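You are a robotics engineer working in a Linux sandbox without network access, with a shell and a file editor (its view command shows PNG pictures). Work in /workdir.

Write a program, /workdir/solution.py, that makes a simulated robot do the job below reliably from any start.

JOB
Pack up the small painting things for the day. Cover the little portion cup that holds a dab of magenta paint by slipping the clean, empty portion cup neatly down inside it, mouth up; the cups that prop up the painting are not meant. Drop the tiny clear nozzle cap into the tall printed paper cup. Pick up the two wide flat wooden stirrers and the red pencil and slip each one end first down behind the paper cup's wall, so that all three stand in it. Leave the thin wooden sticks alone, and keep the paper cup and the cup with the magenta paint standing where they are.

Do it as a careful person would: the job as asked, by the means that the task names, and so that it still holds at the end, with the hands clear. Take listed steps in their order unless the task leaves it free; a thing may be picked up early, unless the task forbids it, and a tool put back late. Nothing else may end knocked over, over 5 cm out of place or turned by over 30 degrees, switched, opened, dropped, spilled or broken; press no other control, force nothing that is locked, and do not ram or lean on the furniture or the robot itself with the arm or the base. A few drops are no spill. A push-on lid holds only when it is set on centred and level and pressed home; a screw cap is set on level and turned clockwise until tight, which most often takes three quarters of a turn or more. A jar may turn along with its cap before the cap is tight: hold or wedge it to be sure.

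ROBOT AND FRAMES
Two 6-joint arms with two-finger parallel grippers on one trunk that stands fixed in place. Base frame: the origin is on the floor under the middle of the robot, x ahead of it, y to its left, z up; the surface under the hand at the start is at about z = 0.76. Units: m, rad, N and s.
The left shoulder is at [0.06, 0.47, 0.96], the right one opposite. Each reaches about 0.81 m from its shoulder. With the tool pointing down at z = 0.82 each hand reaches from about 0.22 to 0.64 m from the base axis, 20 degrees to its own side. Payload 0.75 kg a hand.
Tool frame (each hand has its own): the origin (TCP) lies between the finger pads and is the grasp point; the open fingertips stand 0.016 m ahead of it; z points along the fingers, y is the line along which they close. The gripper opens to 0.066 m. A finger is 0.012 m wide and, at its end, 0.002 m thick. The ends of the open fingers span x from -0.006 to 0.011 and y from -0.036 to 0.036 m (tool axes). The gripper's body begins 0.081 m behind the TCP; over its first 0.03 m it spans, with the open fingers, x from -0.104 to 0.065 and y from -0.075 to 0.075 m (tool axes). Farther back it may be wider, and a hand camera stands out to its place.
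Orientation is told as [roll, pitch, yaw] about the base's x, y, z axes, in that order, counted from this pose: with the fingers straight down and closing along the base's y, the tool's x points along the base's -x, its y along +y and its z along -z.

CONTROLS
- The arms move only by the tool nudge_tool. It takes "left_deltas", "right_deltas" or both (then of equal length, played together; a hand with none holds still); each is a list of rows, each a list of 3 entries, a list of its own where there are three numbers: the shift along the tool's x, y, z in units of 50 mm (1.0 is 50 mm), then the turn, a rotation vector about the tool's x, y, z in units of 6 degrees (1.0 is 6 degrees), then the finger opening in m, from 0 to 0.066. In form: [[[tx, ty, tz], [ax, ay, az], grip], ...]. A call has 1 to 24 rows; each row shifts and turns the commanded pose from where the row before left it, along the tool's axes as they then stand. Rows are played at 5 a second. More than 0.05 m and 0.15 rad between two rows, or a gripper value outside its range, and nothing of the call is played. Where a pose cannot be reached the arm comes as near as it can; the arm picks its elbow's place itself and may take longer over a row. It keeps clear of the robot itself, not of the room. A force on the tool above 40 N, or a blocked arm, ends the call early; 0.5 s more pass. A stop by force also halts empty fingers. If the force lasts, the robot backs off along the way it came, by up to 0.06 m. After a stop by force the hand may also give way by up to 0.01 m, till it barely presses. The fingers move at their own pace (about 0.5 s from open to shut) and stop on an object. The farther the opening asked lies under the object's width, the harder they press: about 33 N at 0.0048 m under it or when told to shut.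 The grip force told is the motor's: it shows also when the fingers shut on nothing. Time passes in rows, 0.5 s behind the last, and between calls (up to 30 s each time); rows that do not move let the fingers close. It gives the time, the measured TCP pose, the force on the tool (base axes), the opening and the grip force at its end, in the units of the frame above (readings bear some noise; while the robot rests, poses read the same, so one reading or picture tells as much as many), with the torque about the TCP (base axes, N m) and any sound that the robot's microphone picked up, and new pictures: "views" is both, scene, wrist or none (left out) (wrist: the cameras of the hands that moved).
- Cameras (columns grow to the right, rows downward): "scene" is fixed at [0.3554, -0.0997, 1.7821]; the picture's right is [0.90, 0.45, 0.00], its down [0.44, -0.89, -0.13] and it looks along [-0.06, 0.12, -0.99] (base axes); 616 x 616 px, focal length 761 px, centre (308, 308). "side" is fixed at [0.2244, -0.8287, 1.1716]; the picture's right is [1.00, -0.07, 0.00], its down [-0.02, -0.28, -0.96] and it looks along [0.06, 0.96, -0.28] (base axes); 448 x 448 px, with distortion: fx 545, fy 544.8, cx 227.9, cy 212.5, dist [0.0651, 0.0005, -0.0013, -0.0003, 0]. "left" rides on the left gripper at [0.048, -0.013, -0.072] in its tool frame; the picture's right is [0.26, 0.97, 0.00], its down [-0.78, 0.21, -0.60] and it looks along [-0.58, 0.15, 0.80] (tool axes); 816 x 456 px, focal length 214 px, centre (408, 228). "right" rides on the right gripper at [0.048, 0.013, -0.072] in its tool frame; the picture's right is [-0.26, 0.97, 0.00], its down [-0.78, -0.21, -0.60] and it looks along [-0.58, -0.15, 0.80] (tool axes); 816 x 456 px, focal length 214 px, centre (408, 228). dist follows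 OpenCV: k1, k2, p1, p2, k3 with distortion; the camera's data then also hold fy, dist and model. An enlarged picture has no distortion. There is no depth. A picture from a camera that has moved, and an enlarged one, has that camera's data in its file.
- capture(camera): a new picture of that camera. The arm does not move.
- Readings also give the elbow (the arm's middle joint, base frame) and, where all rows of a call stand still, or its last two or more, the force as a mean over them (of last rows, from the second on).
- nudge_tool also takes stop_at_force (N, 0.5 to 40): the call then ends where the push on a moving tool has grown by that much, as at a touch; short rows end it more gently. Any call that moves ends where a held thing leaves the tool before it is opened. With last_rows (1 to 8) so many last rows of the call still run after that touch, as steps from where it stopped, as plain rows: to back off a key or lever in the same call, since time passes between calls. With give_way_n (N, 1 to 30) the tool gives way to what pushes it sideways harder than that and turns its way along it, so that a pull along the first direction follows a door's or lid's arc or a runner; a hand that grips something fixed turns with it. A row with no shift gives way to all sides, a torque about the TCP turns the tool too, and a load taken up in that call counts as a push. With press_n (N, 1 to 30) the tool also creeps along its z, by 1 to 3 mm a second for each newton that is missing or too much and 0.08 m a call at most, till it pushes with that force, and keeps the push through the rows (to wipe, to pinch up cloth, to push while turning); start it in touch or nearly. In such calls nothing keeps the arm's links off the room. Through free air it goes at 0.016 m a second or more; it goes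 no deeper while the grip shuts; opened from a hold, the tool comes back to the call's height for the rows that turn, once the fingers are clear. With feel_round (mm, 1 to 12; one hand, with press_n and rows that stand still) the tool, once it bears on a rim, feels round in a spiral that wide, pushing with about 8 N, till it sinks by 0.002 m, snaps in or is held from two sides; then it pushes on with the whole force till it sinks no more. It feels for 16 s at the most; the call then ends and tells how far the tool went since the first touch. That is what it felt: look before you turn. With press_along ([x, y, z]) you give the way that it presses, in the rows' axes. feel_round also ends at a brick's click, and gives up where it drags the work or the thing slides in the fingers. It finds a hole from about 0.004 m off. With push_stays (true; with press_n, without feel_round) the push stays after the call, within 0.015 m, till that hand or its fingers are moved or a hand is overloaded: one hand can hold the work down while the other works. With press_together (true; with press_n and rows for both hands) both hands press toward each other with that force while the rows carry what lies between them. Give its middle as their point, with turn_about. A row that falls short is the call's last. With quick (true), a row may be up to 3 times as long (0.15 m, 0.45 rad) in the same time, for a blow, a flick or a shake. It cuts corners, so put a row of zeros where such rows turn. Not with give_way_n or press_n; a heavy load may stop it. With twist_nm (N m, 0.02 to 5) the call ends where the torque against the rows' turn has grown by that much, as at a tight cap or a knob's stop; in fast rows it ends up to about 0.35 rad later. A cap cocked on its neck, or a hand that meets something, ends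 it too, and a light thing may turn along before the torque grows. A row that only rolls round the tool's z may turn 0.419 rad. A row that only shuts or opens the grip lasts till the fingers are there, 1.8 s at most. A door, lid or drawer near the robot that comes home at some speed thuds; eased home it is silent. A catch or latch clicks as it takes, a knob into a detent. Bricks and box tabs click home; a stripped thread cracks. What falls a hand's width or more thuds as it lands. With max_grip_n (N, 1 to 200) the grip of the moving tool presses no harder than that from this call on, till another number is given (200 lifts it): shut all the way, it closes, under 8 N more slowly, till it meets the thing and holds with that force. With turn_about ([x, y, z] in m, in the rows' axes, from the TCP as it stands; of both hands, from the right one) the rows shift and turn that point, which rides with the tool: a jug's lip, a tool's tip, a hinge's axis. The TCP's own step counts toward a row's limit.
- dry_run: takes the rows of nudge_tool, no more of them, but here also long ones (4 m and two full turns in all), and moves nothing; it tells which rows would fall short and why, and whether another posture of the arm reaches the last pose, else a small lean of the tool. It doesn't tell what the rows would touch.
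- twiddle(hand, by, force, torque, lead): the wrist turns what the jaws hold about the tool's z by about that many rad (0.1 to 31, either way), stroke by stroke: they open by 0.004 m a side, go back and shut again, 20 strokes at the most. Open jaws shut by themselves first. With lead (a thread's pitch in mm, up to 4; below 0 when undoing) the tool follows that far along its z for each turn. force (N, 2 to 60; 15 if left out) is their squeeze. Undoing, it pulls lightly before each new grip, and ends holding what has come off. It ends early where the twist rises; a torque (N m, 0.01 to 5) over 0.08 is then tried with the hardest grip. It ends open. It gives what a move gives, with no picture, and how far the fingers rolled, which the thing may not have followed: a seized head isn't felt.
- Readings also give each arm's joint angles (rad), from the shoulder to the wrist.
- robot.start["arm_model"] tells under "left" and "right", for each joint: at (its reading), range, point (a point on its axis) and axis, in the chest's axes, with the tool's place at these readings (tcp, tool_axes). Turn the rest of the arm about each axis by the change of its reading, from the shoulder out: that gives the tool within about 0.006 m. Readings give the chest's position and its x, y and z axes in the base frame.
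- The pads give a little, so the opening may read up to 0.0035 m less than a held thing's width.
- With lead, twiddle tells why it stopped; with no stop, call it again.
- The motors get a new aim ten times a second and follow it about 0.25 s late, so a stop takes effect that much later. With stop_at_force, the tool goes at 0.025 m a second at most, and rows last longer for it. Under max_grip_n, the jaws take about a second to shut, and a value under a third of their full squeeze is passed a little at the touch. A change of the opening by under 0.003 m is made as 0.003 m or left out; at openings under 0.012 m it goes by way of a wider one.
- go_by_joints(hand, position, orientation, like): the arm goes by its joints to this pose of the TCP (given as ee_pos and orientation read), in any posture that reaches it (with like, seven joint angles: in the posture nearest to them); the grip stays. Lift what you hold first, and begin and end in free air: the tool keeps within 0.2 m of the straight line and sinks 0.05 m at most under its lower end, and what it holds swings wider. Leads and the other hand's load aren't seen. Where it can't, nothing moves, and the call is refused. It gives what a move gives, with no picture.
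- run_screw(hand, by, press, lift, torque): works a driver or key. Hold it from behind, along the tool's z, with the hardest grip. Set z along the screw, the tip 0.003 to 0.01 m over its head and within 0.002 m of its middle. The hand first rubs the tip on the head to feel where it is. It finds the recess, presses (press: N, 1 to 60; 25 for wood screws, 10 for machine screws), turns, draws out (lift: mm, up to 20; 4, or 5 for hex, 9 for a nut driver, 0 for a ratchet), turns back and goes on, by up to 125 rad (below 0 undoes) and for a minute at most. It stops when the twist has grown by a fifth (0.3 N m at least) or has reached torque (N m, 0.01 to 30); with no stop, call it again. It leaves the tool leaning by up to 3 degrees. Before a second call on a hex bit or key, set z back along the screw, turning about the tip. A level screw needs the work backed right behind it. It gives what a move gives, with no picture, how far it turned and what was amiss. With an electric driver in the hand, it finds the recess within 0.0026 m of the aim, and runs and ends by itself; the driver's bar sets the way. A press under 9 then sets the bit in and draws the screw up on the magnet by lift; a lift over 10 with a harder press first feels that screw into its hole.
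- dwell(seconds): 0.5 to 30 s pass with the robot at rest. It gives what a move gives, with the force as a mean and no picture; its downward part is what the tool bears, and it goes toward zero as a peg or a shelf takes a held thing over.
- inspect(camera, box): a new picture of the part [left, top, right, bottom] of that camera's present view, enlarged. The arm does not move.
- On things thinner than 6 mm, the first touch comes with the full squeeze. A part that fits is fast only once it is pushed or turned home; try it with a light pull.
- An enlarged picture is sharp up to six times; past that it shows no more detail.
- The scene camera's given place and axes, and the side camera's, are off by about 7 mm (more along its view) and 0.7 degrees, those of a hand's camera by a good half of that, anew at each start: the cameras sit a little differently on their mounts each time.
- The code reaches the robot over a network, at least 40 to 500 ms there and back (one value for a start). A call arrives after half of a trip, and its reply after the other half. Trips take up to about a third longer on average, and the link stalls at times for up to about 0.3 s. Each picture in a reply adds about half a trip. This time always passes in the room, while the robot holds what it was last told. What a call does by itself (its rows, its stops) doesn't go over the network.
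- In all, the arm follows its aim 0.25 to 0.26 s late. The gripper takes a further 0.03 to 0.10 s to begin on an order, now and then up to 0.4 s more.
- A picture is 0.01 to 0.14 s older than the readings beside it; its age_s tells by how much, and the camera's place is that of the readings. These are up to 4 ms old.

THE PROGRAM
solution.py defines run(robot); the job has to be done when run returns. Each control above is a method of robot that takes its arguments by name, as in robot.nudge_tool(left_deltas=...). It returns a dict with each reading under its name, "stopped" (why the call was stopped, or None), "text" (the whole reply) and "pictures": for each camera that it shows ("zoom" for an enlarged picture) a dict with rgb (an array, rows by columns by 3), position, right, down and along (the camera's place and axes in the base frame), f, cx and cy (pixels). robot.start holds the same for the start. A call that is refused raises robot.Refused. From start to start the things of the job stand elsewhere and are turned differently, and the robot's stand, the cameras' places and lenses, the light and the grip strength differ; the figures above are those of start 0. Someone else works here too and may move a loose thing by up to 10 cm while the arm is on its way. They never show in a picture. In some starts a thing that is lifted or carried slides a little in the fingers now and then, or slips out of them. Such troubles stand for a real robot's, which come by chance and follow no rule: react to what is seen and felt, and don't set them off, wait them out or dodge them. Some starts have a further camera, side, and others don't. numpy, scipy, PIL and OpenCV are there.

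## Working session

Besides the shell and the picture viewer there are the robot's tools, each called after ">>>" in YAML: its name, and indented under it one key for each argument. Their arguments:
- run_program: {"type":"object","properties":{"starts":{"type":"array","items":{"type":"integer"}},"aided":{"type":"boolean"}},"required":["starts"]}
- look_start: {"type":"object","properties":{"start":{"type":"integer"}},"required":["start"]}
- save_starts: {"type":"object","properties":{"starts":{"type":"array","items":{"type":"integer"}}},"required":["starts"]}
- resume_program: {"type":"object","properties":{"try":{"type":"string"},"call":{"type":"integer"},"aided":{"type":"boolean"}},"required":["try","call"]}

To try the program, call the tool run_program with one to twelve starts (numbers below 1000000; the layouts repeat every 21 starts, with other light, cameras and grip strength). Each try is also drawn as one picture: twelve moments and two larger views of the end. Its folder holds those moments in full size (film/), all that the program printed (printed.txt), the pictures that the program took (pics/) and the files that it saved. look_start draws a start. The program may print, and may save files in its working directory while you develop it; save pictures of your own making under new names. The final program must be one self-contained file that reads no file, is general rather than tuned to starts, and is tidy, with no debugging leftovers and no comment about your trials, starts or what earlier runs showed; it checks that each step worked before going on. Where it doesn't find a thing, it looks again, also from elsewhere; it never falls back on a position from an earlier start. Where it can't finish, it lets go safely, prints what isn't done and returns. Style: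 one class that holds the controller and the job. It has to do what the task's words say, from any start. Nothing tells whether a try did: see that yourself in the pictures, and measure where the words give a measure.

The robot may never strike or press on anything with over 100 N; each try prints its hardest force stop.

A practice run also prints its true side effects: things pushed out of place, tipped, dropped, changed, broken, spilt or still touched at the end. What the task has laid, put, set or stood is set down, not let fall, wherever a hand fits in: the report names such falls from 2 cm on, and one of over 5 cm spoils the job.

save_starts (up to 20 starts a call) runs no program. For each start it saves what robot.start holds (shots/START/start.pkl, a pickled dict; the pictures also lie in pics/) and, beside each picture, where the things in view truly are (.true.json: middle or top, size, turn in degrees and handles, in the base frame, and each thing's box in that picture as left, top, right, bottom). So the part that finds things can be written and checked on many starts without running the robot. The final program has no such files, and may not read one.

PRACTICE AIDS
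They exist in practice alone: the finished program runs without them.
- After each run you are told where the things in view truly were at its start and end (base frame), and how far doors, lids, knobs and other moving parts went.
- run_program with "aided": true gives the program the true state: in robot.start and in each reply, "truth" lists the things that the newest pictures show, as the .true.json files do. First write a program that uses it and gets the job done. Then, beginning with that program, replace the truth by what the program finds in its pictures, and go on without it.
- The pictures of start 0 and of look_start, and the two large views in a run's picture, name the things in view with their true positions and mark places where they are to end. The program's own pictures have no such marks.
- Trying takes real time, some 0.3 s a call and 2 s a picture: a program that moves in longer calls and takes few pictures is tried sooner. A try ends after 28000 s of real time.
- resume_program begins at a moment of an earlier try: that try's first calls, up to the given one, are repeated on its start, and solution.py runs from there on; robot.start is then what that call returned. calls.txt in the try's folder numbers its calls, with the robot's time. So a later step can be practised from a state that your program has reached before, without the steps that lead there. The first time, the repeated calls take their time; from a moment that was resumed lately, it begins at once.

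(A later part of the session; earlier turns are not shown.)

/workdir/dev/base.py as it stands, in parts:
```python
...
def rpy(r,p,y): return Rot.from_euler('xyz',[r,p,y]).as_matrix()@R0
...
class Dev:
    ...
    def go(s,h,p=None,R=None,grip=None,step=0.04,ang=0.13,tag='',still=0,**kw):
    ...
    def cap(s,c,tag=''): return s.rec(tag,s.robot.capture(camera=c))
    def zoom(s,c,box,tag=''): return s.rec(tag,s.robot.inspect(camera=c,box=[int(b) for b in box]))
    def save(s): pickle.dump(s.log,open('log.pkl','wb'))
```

```bash
cd /workdir; ls runs/003_start0 runs/003_start0/pics | head -60; cut -c1-260 runs/003_start0/printed.txt | sed -n '1p;3,200p' | grep -v "^right_\|^chest" | head -90; head -8 runs/003_start0/calls.txt | cut -c1-200
```

```text
runs/003_start0:
calls.txt
film
film.png
log.pkl
pics
printed.txt
solution.py

runs/003_start0/pics:
000_left.json
000_left.png
000_right.json
000_right.png
000_scene.json
000_scene.png
000_side.json
000_side.png
003_scene.json
003_scene.png
004_zoom.json
004_zoom.png
005_left.json
005_left.png
006_left.json
006_left.png
007_left.json
007_left.png
009_left.json
009_left.png
010_zoom.json
010_zoom.png
011_left.json
011_left.png
016_left.json
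016_left.png
017_left.json
017_left.png
017_scene.json
017_scene.png
042_left.json
042_left.png
043_left.json
043_left.png
064_left.json
064_left.png
065_side.json
065_side.png
066_left.json
066_left.png
/workdir/runs/003_start0
park       t=2.5 right cmd [ 0.25 -0.42  1.05] err mm [1.7 0.8 1.7] rot deg [0.7 0.1 0.2] F [10.5, 2.9, 5.6] w 0.066 0.2 
time_s: 2.5
left_ee_pos: [0.331, 0.127, 1.058]
left_orientation: [0.012, 0.009, -0.002]
left_ft_force: [1.5, -2.3, 1.5]
left_torque: [0.29, 0.08, 0.03]
left_width: 0.066
left_gripper_force: 0.1
left_joint angles: [0.902, 0.284, 0.0, 1.197, 0.0, 1.676, 0.901]
left_elbow: [0.148, 0.359, 1.231]
right joints allow a turn about the tool's z of: [2.793, -3.142]
park       t=4.9 left cmd [0.25 0.42 1.05] err mm [ 0.  -3.2 -2.6] rot deg [-0.7  0.1 -0.1] F [10.0, -3.9, 4.1] w 0.066 0.0 
dict_keys(['stopped', 'text', 'taken', 'truth', 'pictures']) taken
{'position': array([ 0.3554, -0.0997,  1.7821]), 'right': array([0.8951, 0.4458, 0.    ]), 'down': array([ 0.4419, -0.8874, -0.1314]), 'along': array([-0.0586,  0.1176, -0.9913]), 'f': 4552.2, 'cx': 167.5, 'cy': 47.8, 'age_s': 0.032, 'rgb': (616, 616, 3)}
grip       t=7.3 left cmd [0.25 0.42 1.05] err mm [-1.  -1.6 -2.9] rot deg [-0.8  0.2  0.1] F [9.1, -4.9, 2.9] w 0.066 0.0 
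grip       t=9.0 left cmd [0.25 0.42 1.05] err mm [-1.4 -1.3 -3. ] rot deg [-0.6  0.2  0.1] F [10.0, -0.1, 5.3] w 0.0448 0.1 
grip       t=10.8 left cmd [0.25 0.42 1.05] err mm [-1.4 -1.3 -3.1] rot deg [-0.9  0.2  0.1] F [8.6, -3.8, 6.2] w 0.0248 0.0 
grip       t=12.5 left cmd [0.25 0.42 1.05] err mm [-1.8 -1.8 -3.4] rot deg [-0.7  0.2  0.1] F [9.4, -0.9, 5.2] w 0.0 25.6 
{'position': array([0.2005, 0.4078, 1.1178]), 'right': array([-0.2573,  0.9663, -0.0123]), 'down': array([0.7777, 0.2147, 0.5907]), 'along': array([ 0.5734,  0.1424, -0.8067]), 'f': 717.6, 'cx': 408.0, 'cy': 362.1, 'age_s': 0.029, 'rgb': (456, 816, 3)}
a          t=15.7 left cmd [0.36 0.12 1.  ] err mm [-2.3  1.5  4.7] rot deg [-0.6  0.  -0.1] F [-11.4, 13.5, -6.3] w 0.0656 0.0 
still      t=16.9 left cmd [0.36 0.12 1.  ] err mm [-1.7 -0.3  4.4] rot deg [-0.5  0.1 -0.1] F [-11.4, 14.8, -5.4] w 0.0656 0.1 
still      t=17.9 left cmd [0.36 0.12 1.  ] err mm [-1.6 -0.5  4.5] rot deg [-0.6  0.  -0.1] F [-9.9, 13.9, -5.2] w 0.0656 0.1 
still      t=18.9 left cmd [0.36 0.12 1.  ] err mm [-1.6 -0.7  4.6] rot deg [-0.6  0.  -0.1] F [-9.8, 12.1, -4.9] w 0.0656 0.1 
a          t=20.1 left cmd [0.36 0.12 0.92] err mm [ 1.3 -4.   8.6] rot deg [-0.9 -0.3  0.1] F [2.1, -1.7, 5.1] w 0.0656 0.0 
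a          t=21.5 left cmd [0.36 0.12 0.85] err mm [ 2.3 -4.1 10.6] rot deg [-0.8 -0.3  0.2] F [2.7, -2.6, 5.5] w 0.0656 0.0 
x+2        t=22.8 left cmd [0.362 0.12  0.85 ] err mm [ 1.1 -3.1  7.1] rot deg [-0.7 -0.3 -0. ] F [-0.8, -1.5, 5.0] w 0.0656 0.1 
x+2        t=23.8 left cmd [0.364 0.12  0.85 ] err mm [ 0.  -2.2  5.7] rot deg [-0.6 -0.2 -0.1] F [-4.2, 3.5, 2.9] w 0.0656 0.0 
x+2        t=24.8 left cmd [0.366 0.12  0.85 ] err mm [-0.5 -0.7  4.7] rot deg [-0.5 -0.1 -0.1] F [-9.1, 10.1, 2.2] w 0.0656 0.1 
x+2        t=25.8 left cmd [0.368 0.12  0.85 ] err mm [-1.2  0.3  3.7] rot deg [-0.4  0.  -0.1] F [-11.5, 12.2, 1.3] w 0.0656 0.1 
x+2        t=26.8 left cmd [0.37 0.12 0.85] err mm [-1.4  0.2  3.8] rot deg [-0.5 -0.1 -0. ] F [-12.9, 13.1, 0.0] w 0.0656 0.1 
x-2        t=27.9 left cmd [0.368 0.12  0.85 ] err mm [0.8 0.1 3.9] rot deg [-0.5 -0.1 -0. ] F [-7.9, 8.2, 2.9] w 0.0656 0.0 
x-2        t=28.9 left cmd [0.366 0.12  0.85 ] err mm [ 1.9 -0.9  3.9] rot deg [-0.5 -0.1 -0.1] F [1.4, 0.3, 3.7] w 0.0656 0.0 
x-2        t=29.9 left cmd [0.364 0.12  0.85 ] err mm [2.1 0.  2.1] rot deg [-0.3  0.1 -0.1] F [6.9, -5.9, 2.4] w 0.0656 0.0 
x-2        t=30.9 left cmd [0.362 0.12  0.85 ] err mm [ 1.   0.6 -0.8] rot deg [-0.1  0.3 -0.1] F [7.7, -7.3, 1.3] w 0.0656 0.0 
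x-2        t=31.9 left cmd [0.36 0.12 0.85] err mm [ 0.4  1.5 -3.2] rot deg [ 0.1  0.5 -0.1] F [9.1, -9.9, -0.2] w 0.0656 0.0 
z+2        t=32.9 left cmd [0.36  0.12  0.852] err mm [-0.1  1.6 -5.4] rot deg [ 0.2  0.5 -0.1] F [4.9, -4.6, -3.3] w 0.0656 0.0 
z+2        t=33.9 left cmd [0.36  0.12  0.854] err mm [-1.2  2.4 -7.3] rot deg [ 0.4  0.8 -0.1] F [1.6, -1.2, -5.0] w 0.0656 0.1 
z+2        t=34.9 left cmd [0.36  0.12  0.856] err mm [-1.7  2.9 -9.1] rot deg [ 0.6  0.9 -0.1] F [3.9, -4.6, -6.0] w 0.0656 0.1 
z+2        t=35.9 left cmd [0.36  0.12  0.858] err mm [ -2.    3.3 -10.7] rot deg [ 0.7  1.  -0.1] F [2.3, -2.8, -6.1] w 0.0656 0.3 
z+2        t=36.9 left cmd [0.36 0.12 0.86] err mm [ -2.8   3.9 -12.3] rot deg [ 1.   1.2 -0.1] F [-2.1, 1.3, -7.6] w 0.0656 0.1 
z-2        t=37.9 left cmd [0.36  0.12  0.858] err mm [-2.6  3.7 -9.9] rot deg [ 0.9  1.2 -0.1] F [0.6, -1.0, -6.6] w 0.0656 0.1 
z-2        t=38.9 left cmd [0.36  0.12  0.856] err mm [-1.9  3.1 -7.7] rot deg [ 0.7  1.  -0.1] F [1.8, -2.1, -3.6] w 0.0656 0.1 
z-2        t=39.9 left cmd [0.36  0.12  0.854] err mm [-1.3  2.2 -5.5] rot deg [ 0.5  0.8 -0.1] F [2.5, -3.2, -1.4] w 0.0656 0.1 
z-2        t=40.9 left cmd [0.36  0.12  0.852] err mm [-1.   1.8 -3.4] rot deg [ 0.4  0.7 -0.1] F [0.9, 1.7, -1.5] w 0.0656 0.1 
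z-2        t=41.9 left cmd [0.36 0.12 0.85] err mm [ 0.1  0.3 -1.2] rot deg [ 0.   0.4 -0.1] F [2.8, -2.3, 0.4] w 0.0656 0.1 
a          t=43.3 left cmd [0.33 0.2  0.85] err mm [-0.5 -0.5 -6.9] rot deg [ 0.5  0.8 -0.1] F [10.2, -11.2, -3.9] w 0.0256 0.1 
a          t=44.7 left cmd [0.33 0.2  0.8 ] err mm [ 3.3 -1.7  6.8] rot deg [-0.9 -0.6 -0. ] F [2.4, -3.4, 5.1] w 0.0256 0.1 
down       t=46.3 left cmd [0.33  0.2   0.797] err mm [ 3.1 -1.8  6.6] rot deg [-0.8 -0.5 -0. ] F [0.4, -0.6, 5.8] w 0.0256 0.1 
down       t=47.7 left cmd [0.33  0.2   0.794] err mm [ 3.6 -1.9  6.6] rot deg [-0.9 -0.6 -0. ] F [2.0, -2.0, 5.6] w 0.0256 0.0 
down       t=49.1 left cmd [0.33  0.2   0.791] err mm [ 3.2 -1.5  6.5] rot deg [-0.9 -0.6 -0. ] F [1.7, -2.0, 6.2] w 0.0256 0.0 
down       t=50.5 left cmd [0.33  0.2   0.788] err mm [ 3.3 -1.7  6.4] rot deg [-0.9 -0.6 -0. ] F [2.3, -1.5, 5.5] w 0.0256 0.0 
down       t=51.9 left cmd [0.33  0.2   0.785] err mm [ 3.1 -1.9  5.9] rot deg [-0.8 -0.6 -0. ] F [2.6, -0.3, 5.7] w 0.0256 0.0 
down       t=53.3 left cmd [0.33  0.2   0.782] err mm [ 3.1 -1.7  6.2] rot deg [-0.8 -0.6 -0. ] F [1.4, -2.1, 5.4] w 0.0256 0.0 
down       t=54.7 left cmd [0.33  0.2   0.779] err mm [ 2.8 -1.6  5.3] rot deg [-0.8 -0.5 -0. ] F [0.6, 0.6, 5.3] w 0.0256 0.1 
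down       t=56.1 left cmd [0.33  0.2   0.776] err mm [ 2.9 -2.1  5.8] rot deg [-0.9 -0.6 -0. ] F [2.6, -0.4, 4.9] w 0.0256 0.1 
down       t=57.5 left cmd [0.33  0.2   0.773] err mm [ 2.5 -1.9  5. ] rot deg [-0.8 -0.6 -0. ] F [2.1, -1.8, 6.4] w 0.0256 0.1 
down       t=58.9 left cmd [0.33 0.2  0.77] err mm [ 2.8 -1.9  5.4] rot deg [-0.8 -0.6 -0. ] F [1.3, -1.5, 9.3] w 0.0256 0.4 
down       t=60.4 left cmd [0.33  0.2   0.767] err mm [ 2.9 -2.1  8.4] rot deg [-0.9 -0.6 -0. ] F [-2.3, 3.3, 16.5] w 0.026 1.7 
down       t=61.8 left cmd [0.33  0.2   0.764] err mm [ 3.  -2.2 11.4] rot deg [-0.9 -0.6 -0. ] F [-3.0, 6.3, 21.6] w 0.0264 2.1 
down       t=63.2 left cmd [0.33  0.2   0.761] err mm [ 3.  -2.3 14.4] rot deg [-0.9 -0.7 -0. ] F [-6.0, 6.6, 25.5] w 0.0264 3.1 
down       t=64.6 left cmd [0.33  0.2   0.758] err mm [ 3.  -2.7 17.4] rot deg [-1.  -0.7 -0. ] F [-7.0, 9.0, 33.6] w 0.0272 5.7 
down       t=65.9 left cmd [0.33  0.2   0.755] err mm [ 2.6 -2.3 20.5] rot deg [-0.9 -0.7 -0. ] F [2.9, -1.2, 2.1] w 0.026 1.4 stopped in row 3 (left hand): the force on the tool passed its limit at 46 N (the readings are from after the stop); the commanded po
down       t=67.3 left cmd [0.33  0.2   0.752] err mm [ 2.6 -2.3 23.5] rot deg [-0.9 -0.7  0.1] F [-4.1, 4.0, 6.3] w 0.026 1.5 
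up         t=69.4 left cmd [0.33 0.2  0.8 ] err mm [-1.1  2.5 11.4] rot deg [0.  0.2 0. ] F [-3.6, 1.4, -10.0] w 0.0256 0.1 
touch      t=71.2 left cmd [0.33 0.2  0.75] err mm [ 3.2 -1.4 62.4] rot deg [-1.1 -0.9  0.1] F [0.7, -0.2, -1.9] w 0.0256 0.2 stopped in row 5 (left hand): the force on the tool changed by as much as was asked; the commanded pose now lies on the row's line, as
time_s: 71.2
left_ee_pos: [0.3332, 0.1986, 0.8124]
left_orientation: [-0.019, -0.015, 0.002]
left_ft_force: [0.7, -0.2, -1.9]
left_torque: [-0.3, -0.2, 0.06]
left_width: 0.0256
left_gripper_force: 0.2
left_joint angles: [0.782, 0.365, 0.0, 1.967, 0.003, 0.785, 0.778]
left_elbow: [0.1759, 0.3549, 1.2191]
left joints allow a turn about the tool's z of: [3.84, -2.269]
stops so far: 1, the hardest at 46 N
stopped in row 5 (left hand): the force on the tool changed by as much as was asked; the commanded pose now lies on the row's line, as far along as the tool got
still      t=72.2 left cmd [0.33 0.2  0.75] err mm [ 2.9 -1.2 62.4] rot deg [-1.  -0.9  0. ] F [-2.6, 2.4, -2.4] w 0.0256 0.0 
up         t=73.5 left cmd [0.33 0.2  0.8 ] err mm [-0.4  1.2 49.7] rot deg [ 0.   0.2 -0.1] F [-2.0, 0.5, -8.8] w 0.0256 0.1 
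1 2.5 s nudge_tool
2 4.9 s nudge_tool
3 5.2 s capture
4 5.7 s inspect
5 7.3 s nudge_tool
6 9.0 s nudge_tool
7 10.8 s nudge_tool
8 12.5 s nudge_tool
```

```bash
cd /workdir; cat > dev/mont.py <<'E'
import sys,cv2,numpy as np
def mont(files,cols,out,w=None):
    ims=[cv2.imread(f) if isinstance(f,str) else f for f in files]
    if w: ims=[cv2.resize(i,(w,int(i.shape[0]*w/i.shape[1])),interpolation=cv2.INTER_AREA if w<i.shape[1] else cv2.INTER_CUBIC) for i in ims]
    H=max(i.shape[0] for i in ims);W=max(i.shape[1] for i in ims)
    rows=(len(ims)+cols-1)//cols
    o=np.zeros((rows*H,cols*W,3),np.uint8)
    for k,i in enumerate(ims): o[k//cols*H:k//cols*H+i.shape[0],k%cols*W:k%cols*W+i.shape[1]]=i
    cv2.imwrite(out,o)
if __name__=='__main__':
    mont(sys.argv[3:],int(sys.argv[1]),'/workdir/dev/v.png',int(sys.argv[2]) or None)
E
cd runs/003_start0/pics; python3 ../../../dev/mont.py 2 0 009_left.png 010_zoom.png 016_left.png 017_left.png 042_left.png 064_left.png; cd /workdir; python3 dev/mont.py 1 0 runs/003_start0/pics/003_scene.png; cp dev/v.png dev/v2.png; cd runs/003_start0/pics;  python3 ../../../dev/mont.py 3 0 003_scene.png 004_zoom.png 065_side.png; cp /workdir/dev/v.png /workdir/dev/v2.png; python3 ../../../dev/mont.py 2 0 009_left.png 010_zoom.png 016_left.png 017_left.png 042_left.png 064_left.png
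```

```text
(no output)
```

View /workdir/dev/v.png

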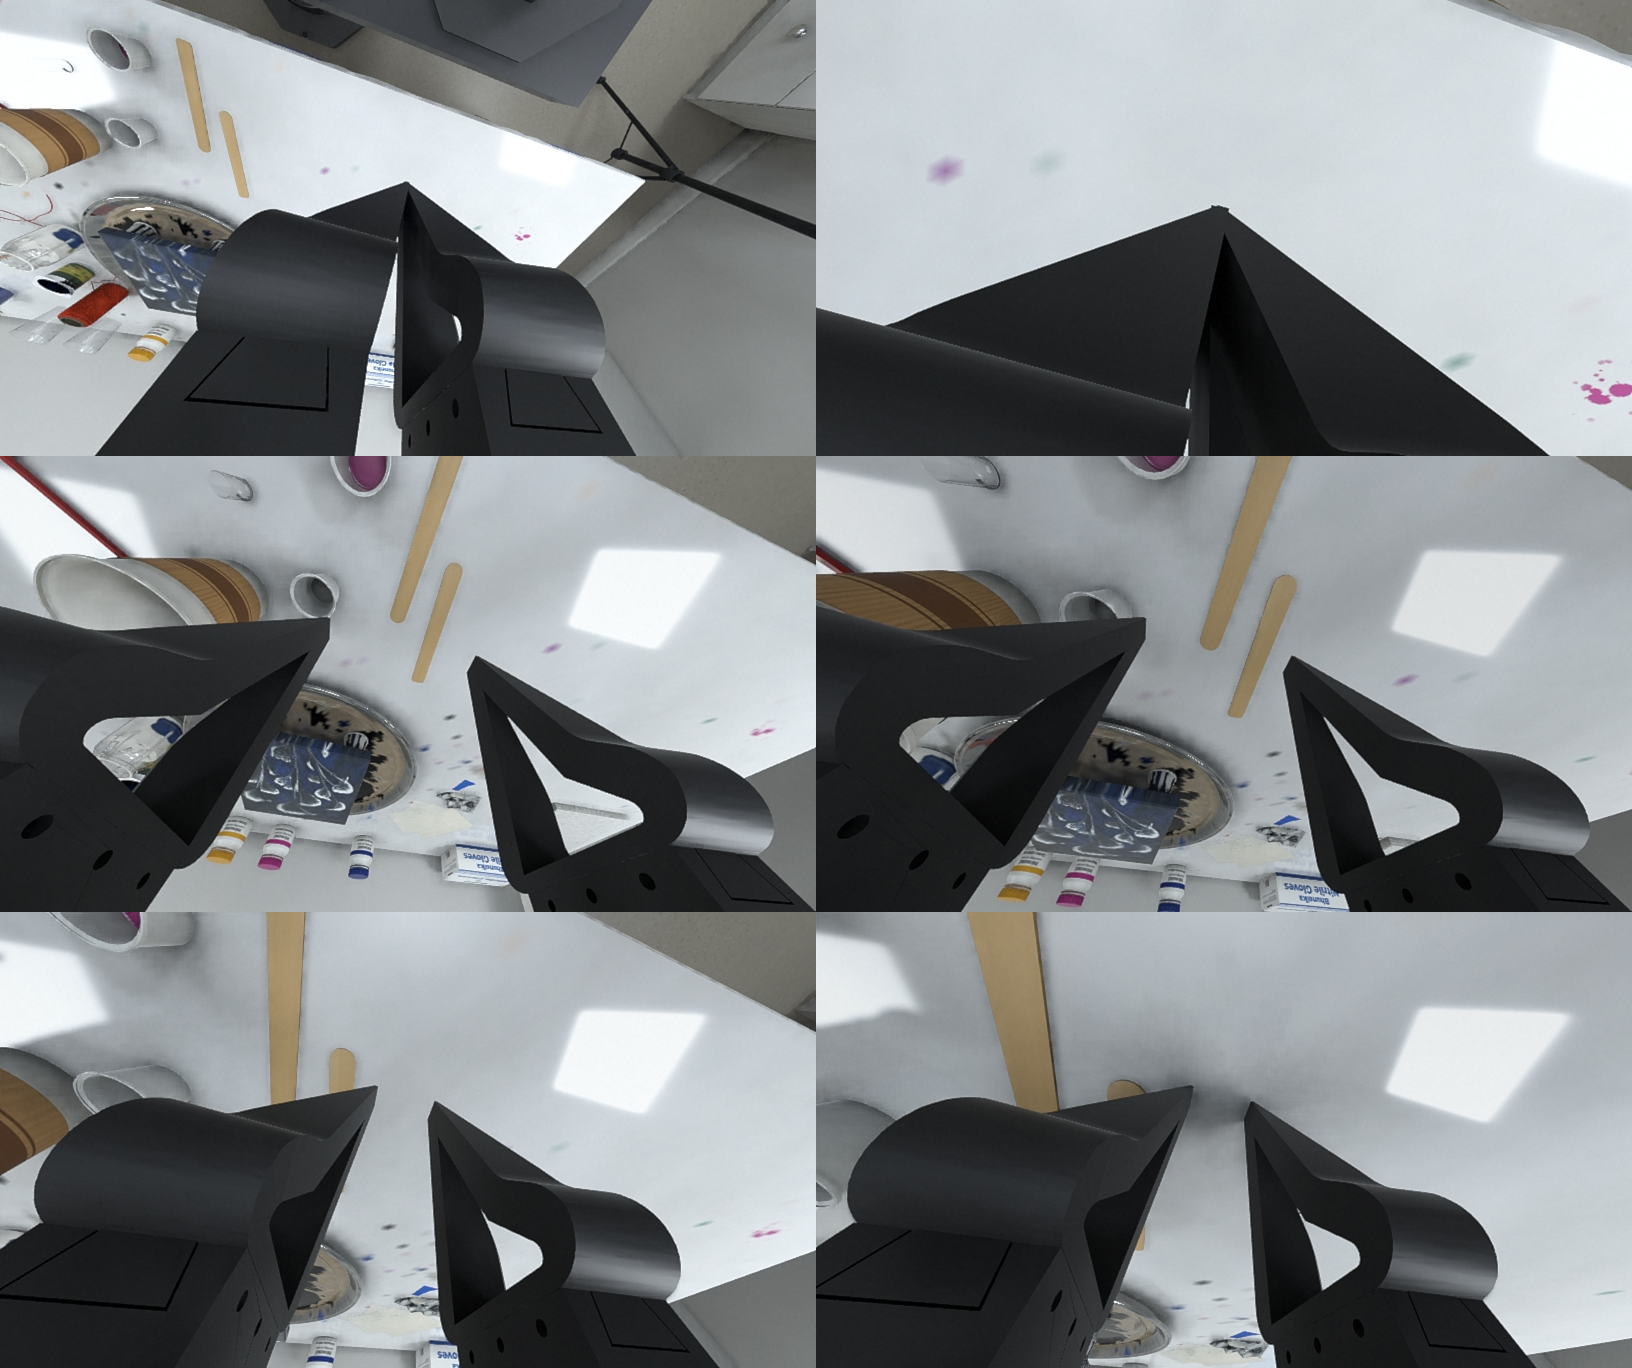

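View /workdir/dev/v2.png

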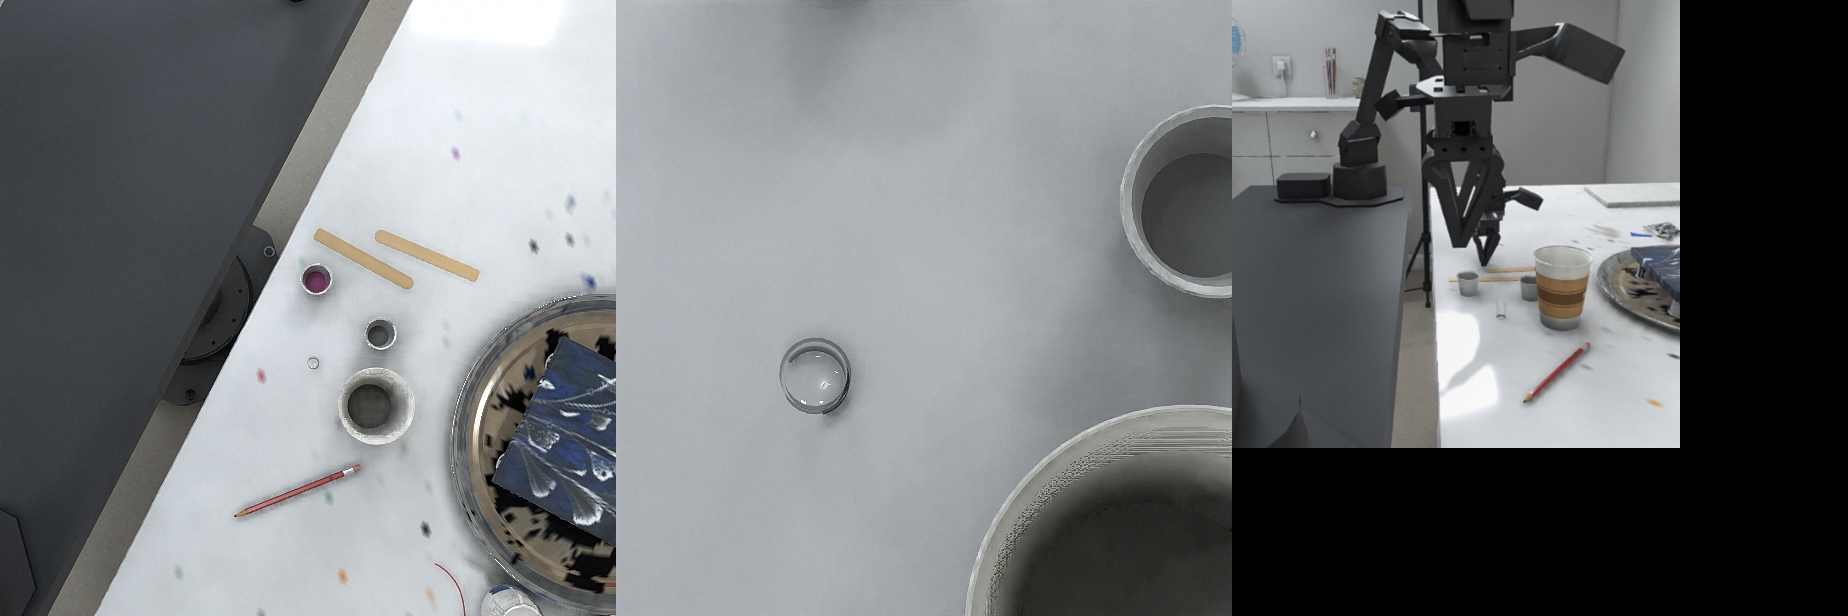

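```bash
cd /workdir; cat > dev/e2.py <<'E'
def px(pic,P):
    d=np.array(P)-pic['position']; z=d@pic['along']
    return pic['cx']+pic['f']*(d@pic['right'])/z, pic['cy']+pic['f']*(d@pic['down'])/z
def run(robot):
    d=Dev(robot)
    rng=np.random.default_rng(1)
    try:
        d.go('right',[0.25,-0.42,1.05],rpy(0,0,0),tag='park')
        d.go('left',[0.25,0.42,1.05],rpy(0,0,0),tag='park')
        r=d.cap('scene','scene'); sc=r['pictures']['scene']
        for a in(0,308):
            for b in(0,308): d.zoom('scene',[a,b,a+308,b+308],'tile')
        for t in r['truth']:
            if t['name'] in('clean portion cup','nozzle cap','paper cup'):
                u,v=px(sc,t['centre']); d.zoom('scene',[u-52,v-52,u+52,v+52],'obj')
        for h,sg in(('left',1),('right',-1)):
            d.go(h,[0.36,sg*0.2,0.98],tag='via')
            for g in(0.066,0.045,0.025,0.0):
                d.go(h,grip=g,tag='grip',views='wrist',still=2)
            d.zoom(h,[286,110,530,246],'gripzoom')
            d.go(h,grip=0.066,tag='open')
            d.zoom(h,[286,110,530,246],'gripzoom')
            for i in range(22):
                p=[rng.uniform(0.32,0.48),sg*rng.uniform(-0.06,0.2),rng.uniform(0.92,0.98)]
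                yaw=rng.uniform(-1.3,1.3); tilt=rng.uniform(-0.1,0.6) if i%3 else 0
                R=rpy(0,0,yaw)@Rot.from_rotvec([0,tilt,0]).as_matrix()
                d.go(h,p,R,tag='cal',views='wrist',still=1)
            d.go(h,[0.25,sg*0.42,1.05],rpy(0,0,0),tag='park')
    finally: d.save()
E
cat dev/base.py dev/e2.py > solution.py
```

```text
(no output)
```

>>> run_program:
  starts: [0,3,4,14]
  aided: true

```text
start 0: the program ran to its end; ended at 143 s after 73 calls; force stops 0; side effects: none; picture: runs/004_start0/film.png
truly, at the start (base frame, m): clean portion cup middle [0.395, 0.032, 0.777], turned 85.0 degrees; clean portion cup middle [0.289, 0.059, 0.777], turned -141.0 degrees; nozzle cap middle [0.334, -0.04, 0.775], turned 0.0 degrees; paper cup middle [0.425, -0.057, 0.816], turned 87.0 degrees; wide stirrer middle [0.405, 0.16, 0.761], turned -177.0 degrees; wide stirrer middle [0.332, 0.117, 0.761], turned -3.0 degrees; pencil middle [0.391, -0.196, 0.764], turned -132.0 degrees; small riser cup middle [0.629, 0.103, 0.78], turned -90.0 degrees; small riser cup middle [0.626, -0.045, 0.78], turned -90.0 degrees
truly, at the end (base frame, m): clean portion cup middle [0.395, 0.032, 0.777], turned 85.0 degrees; clean portion cup middle [0.289, 0.059, 0.777], turned -141.0 degrees; nozzle cap middle [0.334, -0.04, 0.775], turned 0.0 degrees; paper cup middle [0.425, -0.057, 0.816], turned 87.0 degrees; wide stirrer middle [0.405, 0.16, 0.761], turned -177.0 degrees; wide stirrer middle [0.332, 0.117, 0.761], turned -3.0 degrees; pencil middle [0.391, -0.196, 0.764], turned -132.0 degrees; stir stick middle [0.691, -0.22, 0.824], turned -99.0 degrees; paint jar middle [0.693, -0.211, 0.802], turned -90.0 degrees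; pulling string middle [0.659, -0.27, 0.761]; small riser cup middle [0.626, -0.045, 0.78], turned -90.0 degrees; yoghurt cup middle [0.821, -0.248, 0.788], turned -90.0 degrees; flower painting middle [0.731, 0.027, 0.805], turned -91.0 degrees; twine spool middle [0.883, -0.202, 0.807], turned -90.0 degrees; twine end middle [0.859, -0.219, 0.765]; round drip tray middle [0.725, 0.031, 0.77], turned -90.0 degrees
.0315 0.9322] err mm [ 22.2 -59.   -6.6] rot deg [-0.5 -1.5  6.4] F [-21.2, -26.7, -6.9] w 0.066 0.1 
cal        t=108.5 right cmd [ 0.3701 -0.0899  0.9783] err mm [ 33.9 -54.2 -16.4] rot deg [-1.8 -0.2  6.5] F [16.2, 17.1, 3.5] w 0.066 0.0 
cal        t=110.7 right cmd [ 0.4466 -0.1374  0.9558] err mm [ 38.4 -44.3   1.1] rot deg [ 0.1 -2.2  6.4] F [-13.7, -10.4, -1.8] w 0.066 0.0 
cal        t=112.5 right cmd [0.4001 0.04   0.9493] err mm [  73.  -191.4   -1.2] rot deg [-6.4 19.6 88.8] F [5.5, 4.1, 1.8] w 0.066 0.1 
cal        t=113.6 right cmd [ 0.401  -0.1441  0.9377] err mm [71.2 -7.5 -2.3] rot deg [-16.4  10.5   8.3] F [-3.7, -3.7, -4.9] w 0.066 0.2 
cal        t=114.8 right cmd [0.4041 0.0212 0.9779] err mm [  68.5 -172.3  -34.4] rot deg [-8.2 10.7 62.7] F [6.6, 6.0, 1.1] w 0.066 0.0 
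cal        t=116.0 right cmd [0.4555 0.0276 0.964 ] err mm [  16.  -178.6  -16.5] rot deg [-5.3  8.8 94. ] F [-6.8, -7.1, -0.5] w 0.066 0.1 
cal        t=117.1 right cmd [ 0.3571 -0.1587  0.9434] err mm [117.5   6.  -10.3] rot deg [-18.5   6.2 -19.7] F [8.9, 8.5, -2.8] w 0.066 0.0 
cal        t=118.4 right cmd [ 0.42   -0.1203  0.9513] err mm [ 55.6 -33.  -15.8] rot deg [-5.9  8.2 78.2] F [-5.6, -4.7, -5.2] w 0.066 0.1 
cal        t=121.4 right cmd [0.4705 0.0077 0.9793] err mm [-105.5  -82.9  -28.4] rot deg [-7.1  8.7 77.3] F [18.8, 26.9, 4.0] w 0.066 0.0 
cal        t=123.7 right cmd [ 0.4226 -0.0391  0.9429] err mm [-25.5 -98.1 -19.2] rot deg [-6.4  8.7 77.9] F [17.2, 18.3, 2.4] w 0.066 0.0 
cal        t=126.1 right cmd [ 0.3227 -0.0683  0.9783] err mm [  82.  -164.8   10.2] rot deg [-5.7  6.8 78. ] F [-21.1, -15.9, -7.2] w 0.066 0.1 
cal        t=128.4 right cmd [0.3908 0.0056 0.9743] err mm [ -40.4 -159.5  -11. ] rot deg [-6.4  8.5 77.7] F [17.4, 17.4, 3.3] w 0.066 0.1 
cal        t=132.0 right cmd [ 0.4798 -0.0082  0.9709] err mm [-99.8 -64.8 -14.7] rot deg [-6.3  6.8 77.4] F [-17.6, -23.9, -7.8] w 0.066 0.1 
cal        t=134.0 right cmd [ 0.449  -0.1039  0.9418] err mm [ 13.3 -23.1  -8.2] rot deg [-6.4  7.2 77.4] F [-21.4, -18.1, -3.4] w 0.066 0.1 
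cal        t=137.8 right cmd [ 0.3915 -0.0367  0.9486] err mm [  -1.1 -129.4  -12.5] rot deg [-6.2  8.7 77.7] F [18.9, 16.1, 2.4] w 0.066 0.1 
cal        t=140.9 right cmd [ 0.4099 -0.0408  0.9675] err mm [ -14.1 -107.   -10.5] rot deg [-6.2  7.9 77.1] F [-2.6, -2.6, -1.7] w 0.066 0.0 
park       t=143.2 right cmd [ 0.25 -0.42  1.05] err mm [293.3 181.5 -38.1] rot deg [-5.5  6.9 86.6] F [-9.1, -4.5, -1.2] w 0.066 0.1

start 3: the program ran to its end; ended at 120 s after 73 calls; force stops 0; side effects: none; picture: runs/004_start3/film.png
truly, at the start (base frame, m): clean portion cup middle [0.5, 0.05, 0.777], turned -90.0 degrees; clean portion cup middle [0.428, 0.055, 0.777], turned 123.0 degrees; nozzle cap middle [0.374, -0.011, 0.775], turned -110.0 degrees; paper cup middle [0.52, -0.06, 0.816], turned -90.0 degrees; wide stirrer middle [0.506, 0.188, 0.761], turned -21.0 degrees; wide stirrer middle [0.433, 0.126, 0.761], turned 170.0 degrees; pencil middle [0.491, -0.172, 0.764], turned -12.0 degrees
truly, at the end (base frame, m): clean portion cup middle [0.5, 0.05, 0.777], turned -90.0 degrees; clean portion cup middle [0.428, 0.055, 0.777], turned 123.0 degrees; nozzle cap middle [0.374, -0.011, 0.775], turned -110.0 degrees; paper cup middle [0.52, -0.06, 0.816], turned -90.0 degrees; wide stirrer middle [0.506, 0.188, 0.761], turned -21.0 degrees; wide stirrer middle [0.433, 0.126, 0.761], turned 170.0 degrees; pencil middle [0.491, -0.172, 0.764], turned -12.0 degrees; stir stick middle [0.791, -0.22, 0.824], turned -99.0 degrees; paint jar middle [0.793, -0.211, 0.802], turned -90.0 degrees; pulling string middle [0.759, -0.27, 0.761]; flower painting middle [0.831, 0.027, 0.805], turned -91.0 degrees; yoghurt cup middle [0.921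, -0.248, 0.788], turned -90.0 degrees; small riser cup middle [0.729, 0.103, 0.78], turned -90.0 degrees
23.5 -57.2  -3.2] rot deg [-0.8 -1.7  6.9] F [-20.7, -26.3, -5.5] w 0.0659 0.0 
cal        t=90.4 right cmd [ 0.3701 -0.0899  0.9783] err mm [ 35.4 -53.5 -14.5] rot deg [-1.5 -0.5  6.8] F [16.0, 17.3, 2.0] w 0.0659 0.0 
cal        t=92.3 right cmd [ 0.4466 -0.1374  0.9558] err mm [ 40.6 -44.5  -0.3] rot deg [-0.6 -1.6  7. ] F [-23.6, -18.5, -7.0] w 0.0659 0.0 
cal        t=93.5 right cmd [0.4001 0.04   0.9493] err mm [  79.4 -203.2    5.2] rot deg [-7.2 21.1 96.3] F [-10.1, -10.4, -0.9] w 0.0659 0.1 
cal        t=94.3 right cmd [ 0.401  -0.1441  0.9377] err mm [ 78.8 -19.1   8.8] rot deg [-17.1  10.1  14.6] F [8.9, 6.4, 2.7] w 0.0659 0.1 
cal        t=95.2 right cmd [0.4041 0.0212 0.9779] err mm [  73.9 -182.5  -24.7] rot deg [-8.9 11.3 69.2] F [-6.8, -6.7, 0.5] w 0.0659 0.1 
cal        t=96.0 right cmd [0.4555 0.0276 0.964 ] err mm [  22.3 -188.2  -14.6] rot deg [ -5.6  10.  100.1] F [2.9, 2.6, 2.2] w 0.0659 0.1 
cal        t=97.1 right cmd [ 0.3571 -0.1587  0.9434] err mm [122.8  -2.4  -1.3] rot deg [-19.1   5.7 -13.3] F [6.3, 6.9, 0.2] w 0.0659 0.1 
cal        t=97.9 right cmd [ 0.42   -0.1203  0.9513] err mm [ 60.5 -42.3 -17.4] rot deg [-6.2 10.1 85.7] F [14.5, 13.0, -0.3] w 0.0659 0.2 
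cal        t=100.6 right cmd [0.4705 0.0077 0.9793] err mm [-110.  -107.5  -23.4] rot deg [-6.9 10.1 84.5] F [16.4, 23.9, 3.4] w 0.0659 0.1 
cal        t=102.6 right cmd [ 0.4226 -0.0391  0.9429] err mm [ -22.3 -115.2  -13.6] rot deg [-6.5  9.8 85.6] F [15.5, 17.2, 1.1] w 0.0659 0.1 
cal        t=104.6 right cmd [ 0.3227 -0.0683  0.9783] err mm [  97.1 -181.3   14.8] rot deg [-5.7  8.  85.7] F [-18.9, -13.1, -6.3] w 0.0659 0.1 
cal        t=106.7 right cmd [0.3908 0.0056 0.9743] err mm [ -34.6 -184.2   -5.3] rot deg [-6.4 10.  85.2] F [16.0, 15.4, 2.4] w 0.0659 0.1 
cal        t=110.0 right cmd [ 0.4798 -0.0082  0.9709] err mm [-105.5  -86.6   -9.2] rot deg [-6.2  8.2 84.7] F [-14.1, -19.0, -4.9] w 0.0659 0.0 
cal        t=111.8 right cmd [ 0.449  -0.1039  0.9418] err mm [ 16.4 -30.7  -3.8] rot deg [-6.3  8.3 85. ] F [-21.6, -17.7, -6.0] w 0.0659 0.1 
cal        t=115.2 right cmd [ 0.3915 -0.0367  0.9486] err mm [   5.3 -148.5   -7.1] rot deg [-6.3  9.7 85.1] F [17.4, 14.9, 1.7] w 0.0659 0.1 
cal        t=118.1 right cmd [ 0.4099 -0.0408  0.9675] err mm [  -9.1 -126.4   -6.9] rot deg [-6.4  9.5 84.5] F [-7.6, -8.8, -6.8] w 0.0659 0.0 
park       t=119.9 right cmd [ 0.25 -0.42  1.05] err mm [286.2 190.8 -43.2] rot deg [-5.2  8.6 94.9] F [-13.9, -7.4, -2.8] w 0.0659 0.1

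start 4: the program ran to its end; ended at 135 s after 73 calls; force stops 0; side effects: none; picture: runs/004_start4/film.png
truly, at the start (base frame, m): clean portion cup middle [0.432, 0.032, 0.777], turned 34.0 degrees; clean portion cup middle [0.35, 0.04, 0.777], turned -90.0 degrees; nozzle cap middle [0.35, -0.124, 0.775], turned -96.0 degrees; paper cup middle [0.454, -0.079, 0.816], turned 180.0 degrees; wide stirrer middle [0.45, 0.17, 0.761], turned 0.0 degrees; wide stirrer middle [0.394, 0.133, 0.761], turned -11.0 degrees; pencil middle [0.454, -0.168, 0.764], turned 20.0 degrees
truly, at the end (base frame, m): clean portion cup middle [0.432, 0.032, 0.777], turned 34.0 degrees; clean portion cup middle [0.35, 0.04, 0.777], turned -90.0 degrees; nozzle cap middle [0.35, -0.124, 0.775], turned -96.0 degrees; paper cup middle [0.454, -0.079, 0.816], turned 180.0 degrees; wide stirrer middle [0.45, 0.17, 0.761], turned 0.0 degrees; wide stirrer middle [0.394, 0.133, 0.761], turned -11.0 degrees; pencil middle [0.454, -0.168, 0.764], turned 20.0 degrees; stir stick middle [0.741, -0.22, 0.824], turned -99.0 degrees; paint jar middle [0.743, -0.211, 0.802], turned -90.0 degrees; pulling string middle [0.709, -0.27, 0.761]; small riser cup middle [0.676, -0.045, 0.78], turned -90.0 degrees; yoghurt cup middle [0.871, -0.248, 0.788], turned -90.0 degrees; flower painting middle [0.781, 0.027, 0.805], turned -91.0 degrees; round drip tray middle [0.775, 0.031, 0.77], turned -90.0 degrees; small riser cup middle [0.679, 0.103, 0.78], turned -90.0 degrees; twine spool middle [0.933, -0.202, 0.807], turned -90.0 degrees
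322] err mm [ 24.  -56.2  -3.3] rot deg [-1.1 -1.7  7. ] F [-21.3, -26.9, -7.5] w 0.066 0.1 
cal        t=102.8 right cmd [ 0.3701 -0.0899  0.9783] err mm [ 34.7 -53.7 -15.8] rot deg [-2.  -0.7  6.7] F [17.4, 17.4, 3.5] w 0.066 0.0 
cal        t=105.0 right cmd [ 0.4466 -0.1374  0.9558] err mm [ 40.1 -45.3  -0.2] rot deg [-0.7 -2.   6.8] F [-24.5, -20.2, -6.3] w 0.066 0.1 
cal        t=106.5 right cmd [0.4001 0.04   0.9493] err mm [  75.7 -197.7    4.1] rot deg [-7.2 20.5 92.7] F [-5.3, -5.1, 0.7] w 0.066 0.1 
cal        t=107.5 right cmd [ 0.401  -0.1441  0.9377] err mm [ 74.4 -12.8  15.5] rot deg [-16.5   9.3  10.8] F [-5.5, -4.1, 1.8] w 0.066 0.1 
cal        t=108.6 right cmd [0.4041 0.0212 0.9779] err mm [  71.  -177.5  -25.6] rot deg [-9.  10.6 65.1] F [-4.6, -4.1, 0.9] w 0.066 0.1 
cal        t=109.6 right cmd [0.4555 0.0276 0.964 ] err mm [  19.5 -183.3  -11.4] rot deg [-6.1  9.1 96.8] F [-3.1, -3.4, 2.3] w 0.066 0.0 
cal        t=110.7 right cmd [ 0.3571 -0.1587  0.9434] err mm [119.6   0.6   8.7] rot deg [-18.3   5.1 -16.8] F [-2.9, -2.7, 3.2] w 0.066 0.0 
cal        t=111.7 right cmd [ 0.42   -0.1203  0.9513] err mm [ 58.  -39.2   0.6] rot deg [-6.4  7.8 81.2] F [-3.8, -3.0, 2.9] w 0.066 0.0 
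cal        t=114.5 right cmd [0.4705 0.0077 0.9793] err mm [-109.4  -93.   -24.6] rot deg [-7.2  9.3 80.4] F [16.4, 24.8, 4.0] w 0.066 0.1 
cal        t=116.8 right cmd [ 0.4226 -0.0391  0.9429] err mm [ -25.  -105.7  -14.3] rot deg [-6.9  9.3 81.4] F [17.0, 17.9, 1.2] w 0.066 0.0 
cal        t=119.0 right cmd [ 0.3227 -0.0683  0.9783] err mm [  87.1 -173.4   13. ] rot deg [-6.2  7.4 81.4] F [-17.6, -12.9, -5.5] w 0.066 0.0 
cal        t=121.3 right cmd [0.3908 0.0056 0.9743] err mm [ -39.4 -169.9   -7.1] rot deg [-6.9  9.  80.7] F [15.1, 15.9, 3.4] w 0.066 0.1 
cal        t=124.7 right cmd [ 0.4798 -0.0082  0.9709] err mm [-104.   -73.2  -10.3] rot deg [-6.9  7.7 80.6] F [-7.0, -8.3, -0.7] w 0.066 0.0 
cal        t=126.6 right cmd [ 0.449  -0.1039  0.9418] err mm [ 15.1 -26.8  -5.3] rot deg [-6.7  7.7 80.7] F [-23.3, -19.5, -6.3] w 0.066 0.0 
cal        t=130.2 right cmd [ 0.3915 -0.0367  0.9486] err mm [   0.6 -138.2   -8.7] rot deg [-6.7  9.  81.1] F [16.0, 16.8, 1.4] w 0.066 0.0 
cal        t=133.3 right cmd [ 0.4099 -0.0408  0.9675] err mm [ -12.8 -115.1   -4.7] rot deg [-6.8  8.2 80.6] F [-9.2, -11.3, -6.3] w 0.066 0.0 
park       t=135.3 right cmd [ 0.25 -0.42  1.05] err mm [289.9 184.4 -39.5] rot deg [-5.8  8.1 90. ] F [-5.6, -3.3, 0.6] w 0.066 0.0

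start 14: the program ran to its end; ended at 118 s after 73 calls; force stops 0; side effects: none; picture: runs/004_start14/film.png
truly, at the start (base frame, m): clean portion cup middle [0.435, 0.08, 0.777], turned -65.0 degrees; clean portion cup middle [0.348, 0.071, 0.777], turned 60.0 degrees; nozzle cap middle [0.29, 0.042, 0.775], turned -154.0 degrees; paper cup middle [0.47, -0.01, 0.816], turned -90.0 degrees; wide stirrer middle [0.45, 0.22, 0.761], turned 0.0 degrees; wide stirrer middle [0.392, 0.167, 0.761], turned -163.0 degrees; pencil middle [0.45, -0.14, 0.764], turned -90.0 degrees
truly, at the end (base frame, m): clean portion cup middle [0.435, 0.08, 0.777], turned -65.0 degrees; clean portion cup middle [0.348, 0.071, 0.777], turned 60.0 degrees; nozzle cap middle [0.29, 0.042, 0.775], turned -154.0 degrees; paper cup middle [0.47, -0.01, 0.816], turned -90.0 degrees; wide stirrer middle [0.45, 0.22, 0.761], turned 0.0 degrees; wide stirrer middle [0.392, 0.167, 0.761], turned -163.0 degrees; pencil middle [0.45, -0.14, 0.764], turned -90.0 degrees; lid middle [0.6, -0.4, 0.842], turned -90.0 degrees; black paint tub middle [0.6, -0.4, 0.803], turned -90.0 degrees; stir stick middle [0.741, -0.169, 0.824], turned -99.0 degrees; pulling string middle [0.709, -0.22, 0.761]; paint jar middle [0.743, -0.16, 0.802], turned -90.0 degrees; small riser cup middle [0.676, 0.005, 0.78], turned -90.0 degrees; yoghurt cup middle [0.872, -0.198, 0.788], turned -90.0 degrees; spare string middle [0.815, -0.453, 0.761]; flower painting middle [0.781, 0.077, 0.805], turned -91.0 degrees
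.3788 0.0315 0.9322] err mm [ 21.  -59.   -0.8] rot deg [-0.6 -1.5  6.9] F [-17.9, -21.0, -5.7] w 0.066 0.0 
cal        t=88.7 right cmd [ 0.3701 -0.0899  0.9783] err mm [ 33.8 -54.5 -14.2] rot deg [-1.9 -0.5  6.6] F [15.1, 15.0, 1.8] w 0.066 0.1 
cal        t=90.5 right cmd [ 0.4466 -0.1374  0.9558] err mm [ 38.3 -44.2   1.1] rot deg [-0.5 -1.8  6.8] F [-21.2, -17.6, -6.1] w 0.066 0.1 
cal        t=91.9 right cmd [0.4001 0.04   0.9493] err mm [  72.3 -192.6    1.6] rot deg [-6.6 20.  89.3] F [0.9, 0.4, 1.3] w 0.066 0.0 
cal        t=92.7 right cmd [ 0.401  -0.1441  0.9377] err mm [71.6 -8.1  8. ] rot deg [-16.5   9.7   7.7] F [1.1, 1.6, -0.1] w 0.066 0.0 
cal        t=93.6 right cmd [0.4041 0.0212 0.9779] err mm [  68.  -172.8  -34.7] rot deg [-8.6 11.1 62.5] F [0.7, 0.3, -0.9] w 0.066 0.0 
cal        t=94.4 right cmd [0.4555 0.0276 0.964 ] err mm [  16.5 -179.1  -20.8] rot deg [-5.4  9.4 94.2] F [0.3, 0.3, -0.8] w 0.066 0.1 
cal        t=95.3 right cmd [ 0.3571 -0.1587  0.9434] err mm [117.5   6.2   4.4] rot deg [-17.7   5.1 -19.5] F [-5.0, -3.9, -0.3] w 0.066 0.0 
cal        t=96.1 right cmd [ 0.42   -0.1203  0.9513] err mm [ 55.7 -31.6   2. ] rot deg [-6.3  6.2 78.7] F [-4.1, -3.0, 2.3] w 0.066 0.0 
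cal        t=98.7 right cmd [0.4705 0.0077 0.9793] err mm [-107.3  -84.1  -24.7] rot deg [-6.9  8.7 78. ] F [16.3, 23.6, 2.7] w 0.066 0.1 
cal        t=100.7 right cmd [ 0.4226 -0.0391  0.9429] err mm [-26.8 -97.8 -13.7] rot deg [-6.6  8.7 78.7] F [14.1, 16.7, 0.7] w 0.066 0.1 
cal        t=102.8 right cmd [ 0.3227 -0.0683  0.9783] err mm [  82.8 -165.5   15.9] rot deg [-6.1  6.4 78.8] F [-16.6, -12.4, -5.1] w 0.066 0.1 
cal        t=104.8 right cmd [0.3908 0.0056 0.9743] err mm [ -40.8 -161.9   -9.2] rot deg [-6.4  8.6 78.4] F [14.6, 13.6, 1.6] w 0.066 0.0 
cal        t=108.0 right cmd [ 0.4798 -0.0082  0.9709] err mm [-101.1  -64.5   -9. ] rot deg [-6.3  6.9 78.2] F [-13.9, -19.2, -5.7] w 0.066 0.0 
cal        t=109.6 right cmd [ 0.449  -0.1039  0.9418] err mm [ 15.8 -23.6  -2.8] rot deg [-6.4  6.9 78.1] F [-20.0, -17.4, -3.9] w 0.066 0.2 
cal        t=113.0 right cmd [ 0.3915 -0.0367  0.9486] err mm [  -0.7 -128.4   -9.8] rot deg [-6.5  8.5 78.4] F [15.3, 13.8, 0.0] w 0.066 0.1 
cal        t=115.8 right cmd [ 0.4099 -0.0408  0.9675] err mm [ -14.6 -109.6  -10.1] rot deg [-6.4  8.4 78. ] F [-3.7, -4.3, -4.7] w 0.066 0.0 
park       t=117.5 right cmd [ 0.25 -0.42  1.05] err mm [292.3 178.2 -32.8] rot deg [-5.4  6.7 87.2] F [-13.7, -6.9, -3.9] w 0.066 0.1
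```

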